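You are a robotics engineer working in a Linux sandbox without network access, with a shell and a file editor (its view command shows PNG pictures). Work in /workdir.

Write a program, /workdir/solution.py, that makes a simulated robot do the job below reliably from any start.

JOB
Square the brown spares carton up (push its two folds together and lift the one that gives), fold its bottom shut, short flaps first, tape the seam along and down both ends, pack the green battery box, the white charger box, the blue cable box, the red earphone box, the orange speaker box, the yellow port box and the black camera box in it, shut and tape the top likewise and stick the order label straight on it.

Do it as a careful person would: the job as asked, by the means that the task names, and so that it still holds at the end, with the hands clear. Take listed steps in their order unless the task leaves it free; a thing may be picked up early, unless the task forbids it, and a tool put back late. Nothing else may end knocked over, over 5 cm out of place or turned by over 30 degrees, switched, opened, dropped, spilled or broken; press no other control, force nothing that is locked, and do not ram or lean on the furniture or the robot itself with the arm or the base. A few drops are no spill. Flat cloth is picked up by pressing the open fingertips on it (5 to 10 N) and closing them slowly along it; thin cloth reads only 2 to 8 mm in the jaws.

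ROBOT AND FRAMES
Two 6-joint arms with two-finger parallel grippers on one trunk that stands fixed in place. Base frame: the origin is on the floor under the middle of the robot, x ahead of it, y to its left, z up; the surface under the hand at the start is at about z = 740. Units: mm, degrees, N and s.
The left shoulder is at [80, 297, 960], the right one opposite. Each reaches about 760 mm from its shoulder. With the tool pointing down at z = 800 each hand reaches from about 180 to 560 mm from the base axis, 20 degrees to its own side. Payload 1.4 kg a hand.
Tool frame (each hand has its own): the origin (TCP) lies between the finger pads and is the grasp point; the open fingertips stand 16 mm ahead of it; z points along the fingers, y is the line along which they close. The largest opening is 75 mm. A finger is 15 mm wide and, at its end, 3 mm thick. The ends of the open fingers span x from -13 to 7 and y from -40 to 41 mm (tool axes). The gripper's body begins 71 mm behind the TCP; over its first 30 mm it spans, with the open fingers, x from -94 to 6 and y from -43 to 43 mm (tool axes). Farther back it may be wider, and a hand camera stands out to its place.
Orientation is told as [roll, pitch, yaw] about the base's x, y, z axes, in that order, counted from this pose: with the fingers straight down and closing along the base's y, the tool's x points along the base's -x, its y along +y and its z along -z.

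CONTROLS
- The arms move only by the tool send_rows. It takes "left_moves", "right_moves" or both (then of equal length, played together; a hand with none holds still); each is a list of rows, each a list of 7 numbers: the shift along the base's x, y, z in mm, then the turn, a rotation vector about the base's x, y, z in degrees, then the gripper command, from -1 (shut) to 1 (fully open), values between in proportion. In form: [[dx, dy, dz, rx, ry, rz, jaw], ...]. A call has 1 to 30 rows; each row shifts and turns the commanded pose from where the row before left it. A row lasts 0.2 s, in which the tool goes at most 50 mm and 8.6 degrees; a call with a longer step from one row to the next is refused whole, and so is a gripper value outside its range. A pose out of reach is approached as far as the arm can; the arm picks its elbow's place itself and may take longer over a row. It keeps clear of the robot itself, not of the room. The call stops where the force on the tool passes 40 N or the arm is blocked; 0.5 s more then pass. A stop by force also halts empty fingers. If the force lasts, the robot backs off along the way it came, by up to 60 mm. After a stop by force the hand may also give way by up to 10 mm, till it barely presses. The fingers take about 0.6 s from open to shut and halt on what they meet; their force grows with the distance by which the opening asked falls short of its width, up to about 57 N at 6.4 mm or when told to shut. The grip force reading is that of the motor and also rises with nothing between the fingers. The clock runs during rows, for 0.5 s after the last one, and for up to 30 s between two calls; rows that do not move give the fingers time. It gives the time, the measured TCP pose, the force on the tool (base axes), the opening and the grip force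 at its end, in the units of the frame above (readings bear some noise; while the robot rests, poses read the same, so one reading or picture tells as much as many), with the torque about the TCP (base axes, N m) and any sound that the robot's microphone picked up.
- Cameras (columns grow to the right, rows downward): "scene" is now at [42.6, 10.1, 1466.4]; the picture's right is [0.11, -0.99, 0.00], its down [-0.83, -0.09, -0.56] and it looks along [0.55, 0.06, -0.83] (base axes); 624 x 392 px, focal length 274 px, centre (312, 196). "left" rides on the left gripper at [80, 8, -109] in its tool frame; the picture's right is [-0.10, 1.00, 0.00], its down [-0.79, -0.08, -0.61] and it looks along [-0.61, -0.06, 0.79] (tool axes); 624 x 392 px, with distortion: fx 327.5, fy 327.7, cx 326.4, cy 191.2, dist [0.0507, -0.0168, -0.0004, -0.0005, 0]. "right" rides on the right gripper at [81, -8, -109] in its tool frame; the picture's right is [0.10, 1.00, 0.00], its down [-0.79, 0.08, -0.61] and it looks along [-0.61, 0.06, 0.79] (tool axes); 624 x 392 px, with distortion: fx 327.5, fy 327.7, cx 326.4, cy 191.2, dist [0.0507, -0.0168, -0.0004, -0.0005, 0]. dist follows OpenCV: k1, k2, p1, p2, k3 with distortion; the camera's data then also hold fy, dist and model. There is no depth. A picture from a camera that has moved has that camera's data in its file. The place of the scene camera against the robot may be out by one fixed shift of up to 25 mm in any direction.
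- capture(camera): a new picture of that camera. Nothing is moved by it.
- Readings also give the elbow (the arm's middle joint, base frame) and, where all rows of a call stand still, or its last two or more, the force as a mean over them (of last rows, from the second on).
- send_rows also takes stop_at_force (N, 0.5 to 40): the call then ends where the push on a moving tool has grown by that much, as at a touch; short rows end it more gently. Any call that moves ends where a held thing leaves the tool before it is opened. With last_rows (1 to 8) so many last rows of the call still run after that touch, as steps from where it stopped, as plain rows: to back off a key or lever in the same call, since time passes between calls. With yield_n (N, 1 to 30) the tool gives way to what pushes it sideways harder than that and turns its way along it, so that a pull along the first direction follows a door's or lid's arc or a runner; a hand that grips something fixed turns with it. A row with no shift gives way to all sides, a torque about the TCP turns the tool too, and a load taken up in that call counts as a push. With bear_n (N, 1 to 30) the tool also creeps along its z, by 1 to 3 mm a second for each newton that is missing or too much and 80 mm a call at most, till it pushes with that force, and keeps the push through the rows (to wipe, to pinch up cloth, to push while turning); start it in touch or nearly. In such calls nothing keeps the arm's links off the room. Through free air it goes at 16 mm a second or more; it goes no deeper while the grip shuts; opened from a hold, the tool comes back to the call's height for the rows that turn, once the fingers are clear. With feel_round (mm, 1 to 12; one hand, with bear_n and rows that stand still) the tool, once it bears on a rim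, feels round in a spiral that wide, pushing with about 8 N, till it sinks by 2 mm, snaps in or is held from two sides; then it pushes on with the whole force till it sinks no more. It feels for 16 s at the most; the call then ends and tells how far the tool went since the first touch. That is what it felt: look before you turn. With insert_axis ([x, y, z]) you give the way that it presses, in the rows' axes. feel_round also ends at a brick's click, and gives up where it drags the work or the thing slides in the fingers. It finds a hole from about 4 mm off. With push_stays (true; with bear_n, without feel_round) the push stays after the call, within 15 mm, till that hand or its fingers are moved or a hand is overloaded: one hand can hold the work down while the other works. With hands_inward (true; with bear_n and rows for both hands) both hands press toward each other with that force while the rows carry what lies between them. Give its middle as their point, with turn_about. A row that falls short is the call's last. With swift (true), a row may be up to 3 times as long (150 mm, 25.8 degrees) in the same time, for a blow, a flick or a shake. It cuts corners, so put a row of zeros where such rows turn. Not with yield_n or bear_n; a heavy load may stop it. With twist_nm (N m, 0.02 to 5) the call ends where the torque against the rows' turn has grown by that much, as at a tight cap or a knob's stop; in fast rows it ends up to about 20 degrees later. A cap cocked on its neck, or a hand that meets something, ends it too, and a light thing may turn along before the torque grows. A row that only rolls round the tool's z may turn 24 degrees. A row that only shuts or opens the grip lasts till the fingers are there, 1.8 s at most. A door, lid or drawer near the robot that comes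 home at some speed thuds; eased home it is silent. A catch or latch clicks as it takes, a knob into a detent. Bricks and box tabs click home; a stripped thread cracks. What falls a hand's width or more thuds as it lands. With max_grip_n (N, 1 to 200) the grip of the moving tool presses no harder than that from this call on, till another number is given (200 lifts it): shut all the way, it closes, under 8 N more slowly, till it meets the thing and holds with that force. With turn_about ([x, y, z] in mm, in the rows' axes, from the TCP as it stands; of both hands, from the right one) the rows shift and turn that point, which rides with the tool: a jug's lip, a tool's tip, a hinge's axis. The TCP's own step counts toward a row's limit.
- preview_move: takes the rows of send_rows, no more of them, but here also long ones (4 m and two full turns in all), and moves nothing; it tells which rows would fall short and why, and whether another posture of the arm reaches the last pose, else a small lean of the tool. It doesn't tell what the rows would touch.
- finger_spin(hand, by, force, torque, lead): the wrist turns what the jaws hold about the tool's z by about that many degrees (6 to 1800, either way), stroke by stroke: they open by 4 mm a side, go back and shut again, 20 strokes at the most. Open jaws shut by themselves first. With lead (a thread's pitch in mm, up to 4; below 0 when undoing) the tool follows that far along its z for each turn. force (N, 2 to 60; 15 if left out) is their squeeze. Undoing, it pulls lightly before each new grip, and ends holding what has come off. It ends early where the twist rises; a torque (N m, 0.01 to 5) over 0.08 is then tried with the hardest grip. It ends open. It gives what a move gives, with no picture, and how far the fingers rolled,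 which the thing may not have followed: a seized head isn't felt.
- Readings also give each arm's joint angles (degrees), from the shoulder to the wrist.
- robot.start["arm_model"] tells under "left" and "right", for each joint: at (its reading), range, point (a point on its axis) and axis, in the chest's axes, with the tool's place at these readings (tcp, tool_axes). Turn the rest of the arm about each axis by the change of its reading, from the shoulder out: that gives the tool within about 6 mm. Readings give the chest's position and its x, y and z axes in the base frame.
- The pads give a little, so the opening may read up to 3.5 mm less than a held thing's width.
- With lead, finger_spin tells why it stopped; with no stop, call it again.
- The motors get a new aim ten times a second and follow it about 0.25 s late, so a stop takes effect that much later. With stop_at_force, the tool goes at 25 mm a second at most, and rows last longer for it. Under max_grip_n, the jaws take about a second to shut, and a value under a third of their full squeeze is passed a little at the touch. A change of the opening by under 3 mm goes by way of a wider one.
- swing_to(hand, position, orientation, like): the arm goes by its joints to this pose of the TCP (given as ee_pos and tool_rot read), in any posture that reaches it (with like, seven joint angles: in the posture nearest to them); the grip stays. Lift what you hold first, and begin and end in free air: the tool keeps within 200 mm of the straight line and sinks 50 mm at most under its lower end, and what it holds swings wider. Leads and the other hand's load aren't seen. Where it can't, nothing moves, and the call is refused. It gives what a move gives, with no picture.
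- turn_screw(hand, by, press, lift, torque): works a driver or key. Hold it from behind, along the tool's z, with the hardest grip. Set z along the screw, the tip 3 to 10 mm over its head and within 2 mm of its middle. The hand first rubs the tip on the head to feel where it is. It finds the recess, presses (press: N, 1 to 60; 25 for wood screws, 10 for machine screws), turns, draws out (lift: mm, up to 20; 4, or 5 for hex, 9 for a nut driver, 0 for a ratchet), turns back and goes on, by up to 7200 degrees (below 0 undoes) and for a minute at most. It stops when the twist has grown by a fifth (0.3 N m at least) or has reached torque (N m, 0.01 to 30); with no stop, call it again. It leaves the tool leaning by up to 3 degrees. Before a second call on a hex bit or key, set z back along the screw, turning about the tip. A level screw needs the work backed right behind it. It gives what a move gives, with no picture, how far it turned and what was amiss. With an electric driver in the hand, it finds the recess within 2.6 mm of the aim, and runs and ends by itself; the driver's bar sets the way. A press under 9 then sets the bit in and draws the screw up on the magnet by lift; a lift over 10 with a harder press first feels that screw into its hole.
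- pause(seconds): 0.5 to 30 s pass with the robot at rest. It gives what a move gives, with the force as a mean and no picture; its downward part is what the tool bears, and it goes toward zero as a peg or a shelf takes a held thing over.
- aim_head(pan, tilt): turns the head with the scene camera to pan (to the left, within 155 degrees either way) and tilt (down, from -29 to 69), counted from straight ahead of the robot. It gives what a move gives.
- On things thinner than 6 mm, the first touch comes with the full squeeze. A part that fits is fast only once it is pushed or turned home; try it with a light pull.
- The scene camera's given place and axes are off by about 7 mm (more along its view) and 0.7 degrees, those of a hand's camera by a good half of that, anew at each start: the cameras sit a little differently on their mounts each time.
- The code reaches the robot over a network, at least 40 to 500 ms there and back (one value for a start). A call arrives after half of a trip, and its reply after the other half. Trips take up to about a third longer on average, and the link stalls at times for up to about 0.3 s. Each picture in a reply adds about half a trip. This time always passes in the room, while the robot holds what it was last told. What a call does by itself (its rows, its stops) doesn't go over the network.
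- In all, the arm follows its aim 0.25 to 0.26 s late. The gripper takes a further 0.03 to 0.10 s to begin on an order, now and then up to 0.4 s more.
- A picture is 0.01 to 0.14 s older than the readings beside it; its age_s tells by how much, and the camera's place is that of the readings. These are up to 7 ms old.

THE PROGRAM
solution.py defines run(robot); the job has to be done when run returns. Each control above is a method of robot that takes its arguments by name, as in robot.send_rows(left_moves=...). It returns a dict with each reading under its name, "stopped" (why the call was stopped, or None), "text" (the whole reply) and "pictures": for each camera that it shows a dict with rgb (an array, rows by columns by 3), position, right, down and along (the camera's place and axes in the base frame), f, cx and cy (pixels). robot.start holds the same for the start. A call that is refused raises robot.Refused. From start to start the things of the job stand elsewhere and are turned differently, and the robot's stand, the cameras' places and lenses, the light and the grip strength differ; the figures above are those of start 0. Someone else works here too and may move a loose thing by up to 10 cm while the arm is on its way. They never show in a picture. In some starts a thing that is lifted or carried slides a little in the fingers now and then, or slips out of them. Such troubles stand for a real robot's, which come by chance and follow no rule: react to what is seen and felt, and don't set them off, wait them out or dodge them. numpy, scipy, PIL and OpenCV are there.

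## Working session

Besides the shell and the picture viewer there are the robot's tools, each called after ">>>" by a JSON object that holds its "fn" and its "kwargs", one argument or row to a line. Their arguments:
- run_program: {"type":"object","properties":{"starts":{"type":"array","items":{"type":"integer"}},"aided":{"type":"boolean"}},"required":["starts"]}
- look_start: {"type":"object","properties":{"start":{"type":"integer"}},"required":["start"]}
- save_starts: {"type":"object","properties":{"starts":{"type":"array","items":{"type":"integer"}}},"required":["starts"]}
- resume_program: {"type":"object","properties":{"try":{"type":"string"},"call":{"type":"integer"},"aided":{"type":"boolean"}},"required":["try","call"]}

Start 0 reads:
time_s: 0.0
left_ee_pos: [307.1, 251.9, 975.6]
left_tool_rot: [0.7, -0.3, -0.4]
left_wrist_force: [-0.3, 0.4, 0.0]
left_moment: [-0.01, 0.0, -0.01]
left_gripper_width: 74.8
left_gripper_force: 0.1
left_joint angles: [9.9, 4.8, 0.0, 100.5, 74.5, 90.7, 9.5]
left_elbow: [100.5, 292.7, 1222.8]
right_ee_pos: [322.0, -79.3, 953.9]
right_tool_rot: [0.2, -0.1, 0.9]
right_wrist_force: [0.1, -0.8, -0.8]
right_moment: [-0.02, 0.0, 0.04]
right_gripper_width: 74.9
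right_gripper_force: 0.1
right_joint angles: [35.8, 23.4, 0.0, 82.1, 74.3, 89.8, 34.9]
right_elbow: [159.6, -222.7, 1201.2]
chest position: [-0.1, -0.0, 959.8]
chest axes: [[1.0, 0.0, 0.0], [0.0, 1.0, 0.0], [0.0, 0.0, 1.0]]
head pan, tilt: [6.5, 56.3]
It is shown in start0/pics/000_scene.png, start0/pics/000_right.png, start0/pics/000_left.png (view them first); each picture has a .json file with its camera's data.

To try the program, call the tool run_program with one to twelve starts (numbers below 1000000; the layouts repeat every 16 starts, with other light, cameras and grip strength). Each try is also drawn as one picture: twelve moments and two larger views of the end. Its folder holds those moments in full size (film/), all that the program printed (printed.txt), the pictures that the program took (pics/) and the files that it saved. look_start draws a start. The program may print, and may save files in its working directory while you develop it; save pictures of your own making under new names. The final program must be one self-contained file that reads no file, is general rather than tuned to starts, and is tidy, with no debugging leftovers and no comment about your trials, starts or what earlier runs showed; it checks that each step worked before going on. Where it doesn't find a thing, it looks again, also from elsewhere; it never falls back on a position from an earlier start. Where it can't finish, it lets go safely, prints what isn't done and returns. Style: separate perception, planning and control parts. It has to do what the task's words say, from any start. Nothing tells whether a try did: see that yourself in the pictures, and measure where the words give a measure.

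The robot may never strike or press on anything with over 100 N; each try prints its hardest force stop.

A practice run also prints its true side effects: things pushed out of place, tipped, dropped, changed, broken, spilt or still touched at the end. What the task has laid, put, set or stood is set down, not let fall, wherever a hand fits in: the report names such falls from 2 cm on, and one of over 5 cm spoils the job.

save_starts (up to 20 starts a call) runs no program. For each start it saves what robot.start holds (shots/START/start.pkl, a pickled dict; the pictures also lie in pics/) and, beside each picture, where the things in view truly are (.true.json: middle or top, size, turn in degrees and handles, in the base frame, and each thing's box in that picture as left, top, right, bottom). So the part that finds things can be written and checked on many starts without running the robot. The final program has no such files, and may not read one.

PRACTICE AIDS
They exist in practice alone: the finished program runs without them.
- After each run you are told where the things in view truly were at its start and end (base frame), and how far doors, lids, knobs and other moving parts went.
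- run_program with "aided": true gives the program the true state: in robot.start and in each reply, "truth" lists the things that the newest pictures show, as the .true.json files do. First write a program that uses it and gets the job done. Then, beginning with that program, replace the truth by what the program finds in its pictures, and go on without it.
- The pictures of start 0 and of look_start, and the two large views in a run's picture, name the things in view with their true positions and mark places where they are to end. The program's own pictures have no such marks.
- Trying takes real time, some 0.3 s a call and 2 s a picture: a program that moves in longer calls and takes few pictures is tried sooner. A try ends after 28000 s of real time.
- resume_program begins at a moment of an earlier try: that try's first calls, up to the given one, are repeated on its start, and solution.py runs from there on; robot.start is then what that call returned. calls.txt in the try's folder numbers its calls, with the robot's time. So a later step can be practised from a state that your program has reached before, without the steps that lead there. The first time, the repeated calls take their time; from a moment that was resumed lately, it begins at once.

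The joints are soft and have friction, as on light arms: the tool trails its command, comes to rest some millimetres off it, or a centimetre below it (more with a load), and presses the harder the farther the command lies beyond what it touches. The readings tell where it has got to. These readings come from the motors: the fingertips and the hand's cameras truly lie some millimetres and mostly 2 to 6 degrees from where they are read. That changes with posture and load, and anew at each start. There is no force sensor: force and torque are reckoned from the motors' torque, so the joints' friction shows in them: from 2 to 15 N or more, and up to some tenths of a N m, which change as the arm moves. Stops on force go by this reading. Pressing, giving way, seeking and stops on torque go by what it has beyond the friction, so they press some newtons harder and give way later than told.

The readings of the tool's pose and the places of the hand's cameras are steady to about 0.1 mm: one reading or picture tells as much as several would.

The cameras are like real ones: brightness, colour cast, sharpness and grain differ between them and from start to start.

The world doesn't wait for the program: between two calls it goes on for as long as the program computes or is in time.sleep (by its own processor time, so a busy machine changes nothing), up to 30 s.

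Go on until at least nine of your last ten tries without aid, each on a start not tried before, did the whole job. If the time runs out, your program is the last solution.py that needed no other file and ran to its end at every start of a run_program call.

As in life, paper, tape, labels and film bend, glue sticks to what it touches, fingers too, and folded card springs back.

```bash
cd /workdir; ls -laR . | head -50; nproc; free -g; python3 --version
```

```text
.:
total 16
drwxr-xr-x  4 agent agent 4096 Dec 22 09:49 .
drwxr-xr-x 22 root  root  4096 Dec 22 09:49 ..
drwxr-xr-x  2 agent agent 4096 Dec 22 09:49 pics
drwxr-xr-x  3 agent agent 4096 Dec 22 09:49 start0

./pics:
total 8
drwxr-xr-x 2 agent agent 4096 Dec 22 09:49 .
drwxr-xr-x 4 agent agent 4096 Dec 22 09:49 ..

./start0:
total 12
drwxr-xr-x 3 agent agent 4096 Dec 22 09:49 .
drwxr-xr-x 4 agent agent 4096 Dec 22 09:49 ..
drwxr-xr-x 2 agent agent 4096 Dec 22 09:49 pics

./start0/pics:
total 928
drwxr-xr-x 2 agent agent   4096 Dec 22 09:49 .
drwxr-xr-x 3 agent agent   4096 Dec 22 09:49 ..
-rw-r--r-- 1 agent agent    277 Jan  1  1970 000_left.json
-rw-r--r-- 1 agent agent 306111 Jan  1  1970 000_left.png
-rw-r--r-- 1 agent agent    276 Jan  1  1970 000_right.json
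-rw-r--r-- 1 agent agent 298535 Jan  1  1970 000_right.png
-rw-r--r-- 1 agent agent    193 Jan  1  1970 000_scene.json
-rw-r--r-- 1 agent agent 323465 Jan  1  1970 000_scene.png
2
               total        used        free      shared  buff/cache   available
Mem:               3           0           3           0           0           3
Swap:              0           0           0
Python 3.13.15
```

View /workdir/start0/pics/000_scene.png

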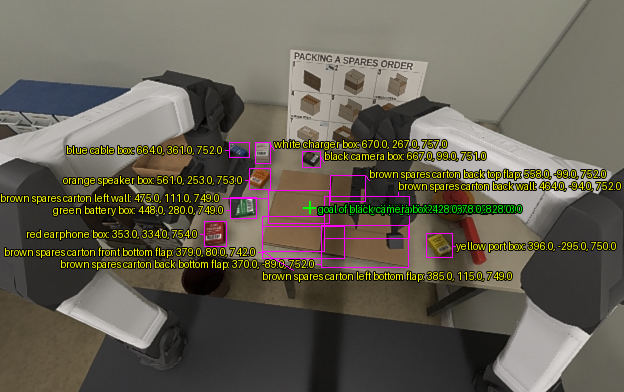

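View /workdir/start0/pics/000_right.png

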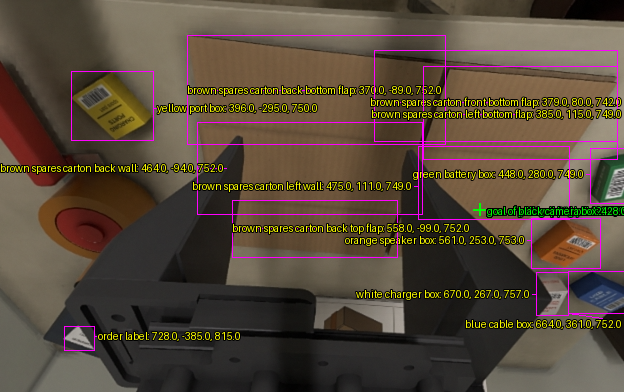

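View /workdir/start0/pics/000_left.png

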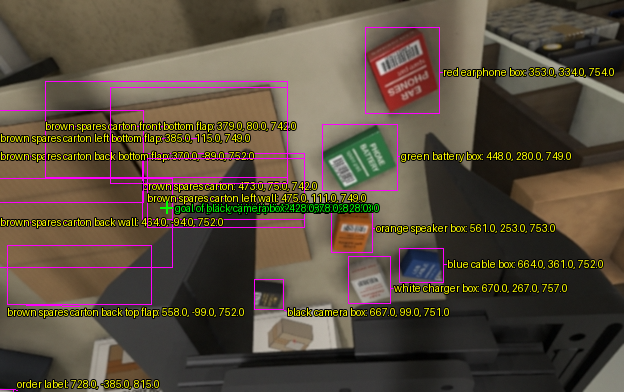

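>>> {"fn": "save_starts", "kwargs": {
  "starts": [0,1,2,3,4,5,6,7,8,9,10,11,12,13,14,15]
}}

```text
shots/0: start.pkl, pics/000_scene.true.json, pics/000_right.true.json, pics/000_left.true.json
shots/1: start.pkl, pics/000_scene.true.json, pics/000_right.true.json, pics/000_left.true.json
shots/2: start.pkl, pics/000_scene.true.json, pics/000_right.true.json, pics/000_left.true.json
shots/3: start.pkl, pics/000_scene.true.json, pics/000_right.true.json, pics/000_left.true.json
shots/4: start.pkl, pics/000_scene.true.json, pics/000_right.true.json, pics/000_left.true.json
shots/5: start.pkl, pics/000_scene.true.json, pics/000_right.true.json, pics/000_left.true.json
shots/6: start.pkl, pics/000_scene.true.json, pics/000_right.true.json, pics/000_left.true.json
shots/7: start.pkl, pics/000_scene.true.json, pics/000_right.true.json, pics/000_left.true.json
shots/8: start.pkl, pics/000_scene.true.json, pics/000_right.true.json, pics/000_left.true.json
shots/9: start.pkl, pics/000_scene.true.json, pics/000_right.true.json, pics/000_left.true.json
shots/10: start.pkl, pics/000_scene.true.json, pics/000_right.true.json, pics/000_left.true.json
shots/11: start.pkl, pics/000_scene.true.json, pics/000_right.true.json, pics/000_left.true.json
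shots/12: start.pkl, pics/000_scene.true.json, pics/000_right.true.json, pics/000_left.true.json
shots/13: start.pkl, pics/000_scene.true.json, pics/000_right.true.json, pics/000_left.true.json
shots/14: start.pkl, pics/000_scene.true.json, pics/000_right.true.json, pics/000_left.true.json
shots/15: start.pkl, pics/000_scene.true.json, pics/000_right.true.json, pics/000_left.true.json
```

>>> {"fn": "look_start", "kwargs": {
  "start": 1
}}

```text
time_s: 0.0
left_ee_pos: [342.6, 197.5, 953.1]
left_tool_rot: [-0.3, -0.1, -0.5]
left_wrist_force: [-0.6, 0.2, -0.6]
left_moment: [-0.02, 0.02, -0.02]
left_gripper_width: 74.7
left_gripper_force: 0.0
left_joint angles: [17.4, 15.5, 0.0, 93.1, 71.3, 89.8, 16.9]
left_elbow: [146.7, 271.9, 1215.8]
right_ee_pos: [305.1, -130.1, 982.4]
right_tool_rot: [0.5, 0.3, 1.0]
right_wrist_force: [-0.3, 0.4, -0.1]
right_moment: [0.0, 0.0, 0.04]
right_gripper_width: 75.2
right_gripper_force: 0.1
right_joint angles: [30.3, 13.9, 0.0, 88.4, 77.7, 89.4, 29.3]
right_elbow: [131.1, -257.8, 1213.7]
chest position: [0.1, -0.0, 960.0]
chest axes: [[1.0, 0.0, 0.0], [0.0, 1.0, 0.0], [0.0, 0.0, 1.0]]
head pan, tilt: [-2.1, 57.5]
pictures: runs/002_start1/pics/000_scene.png, runs/002_start1/pics/000_right.png, runs/002_start1/pics/000_left.png
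```

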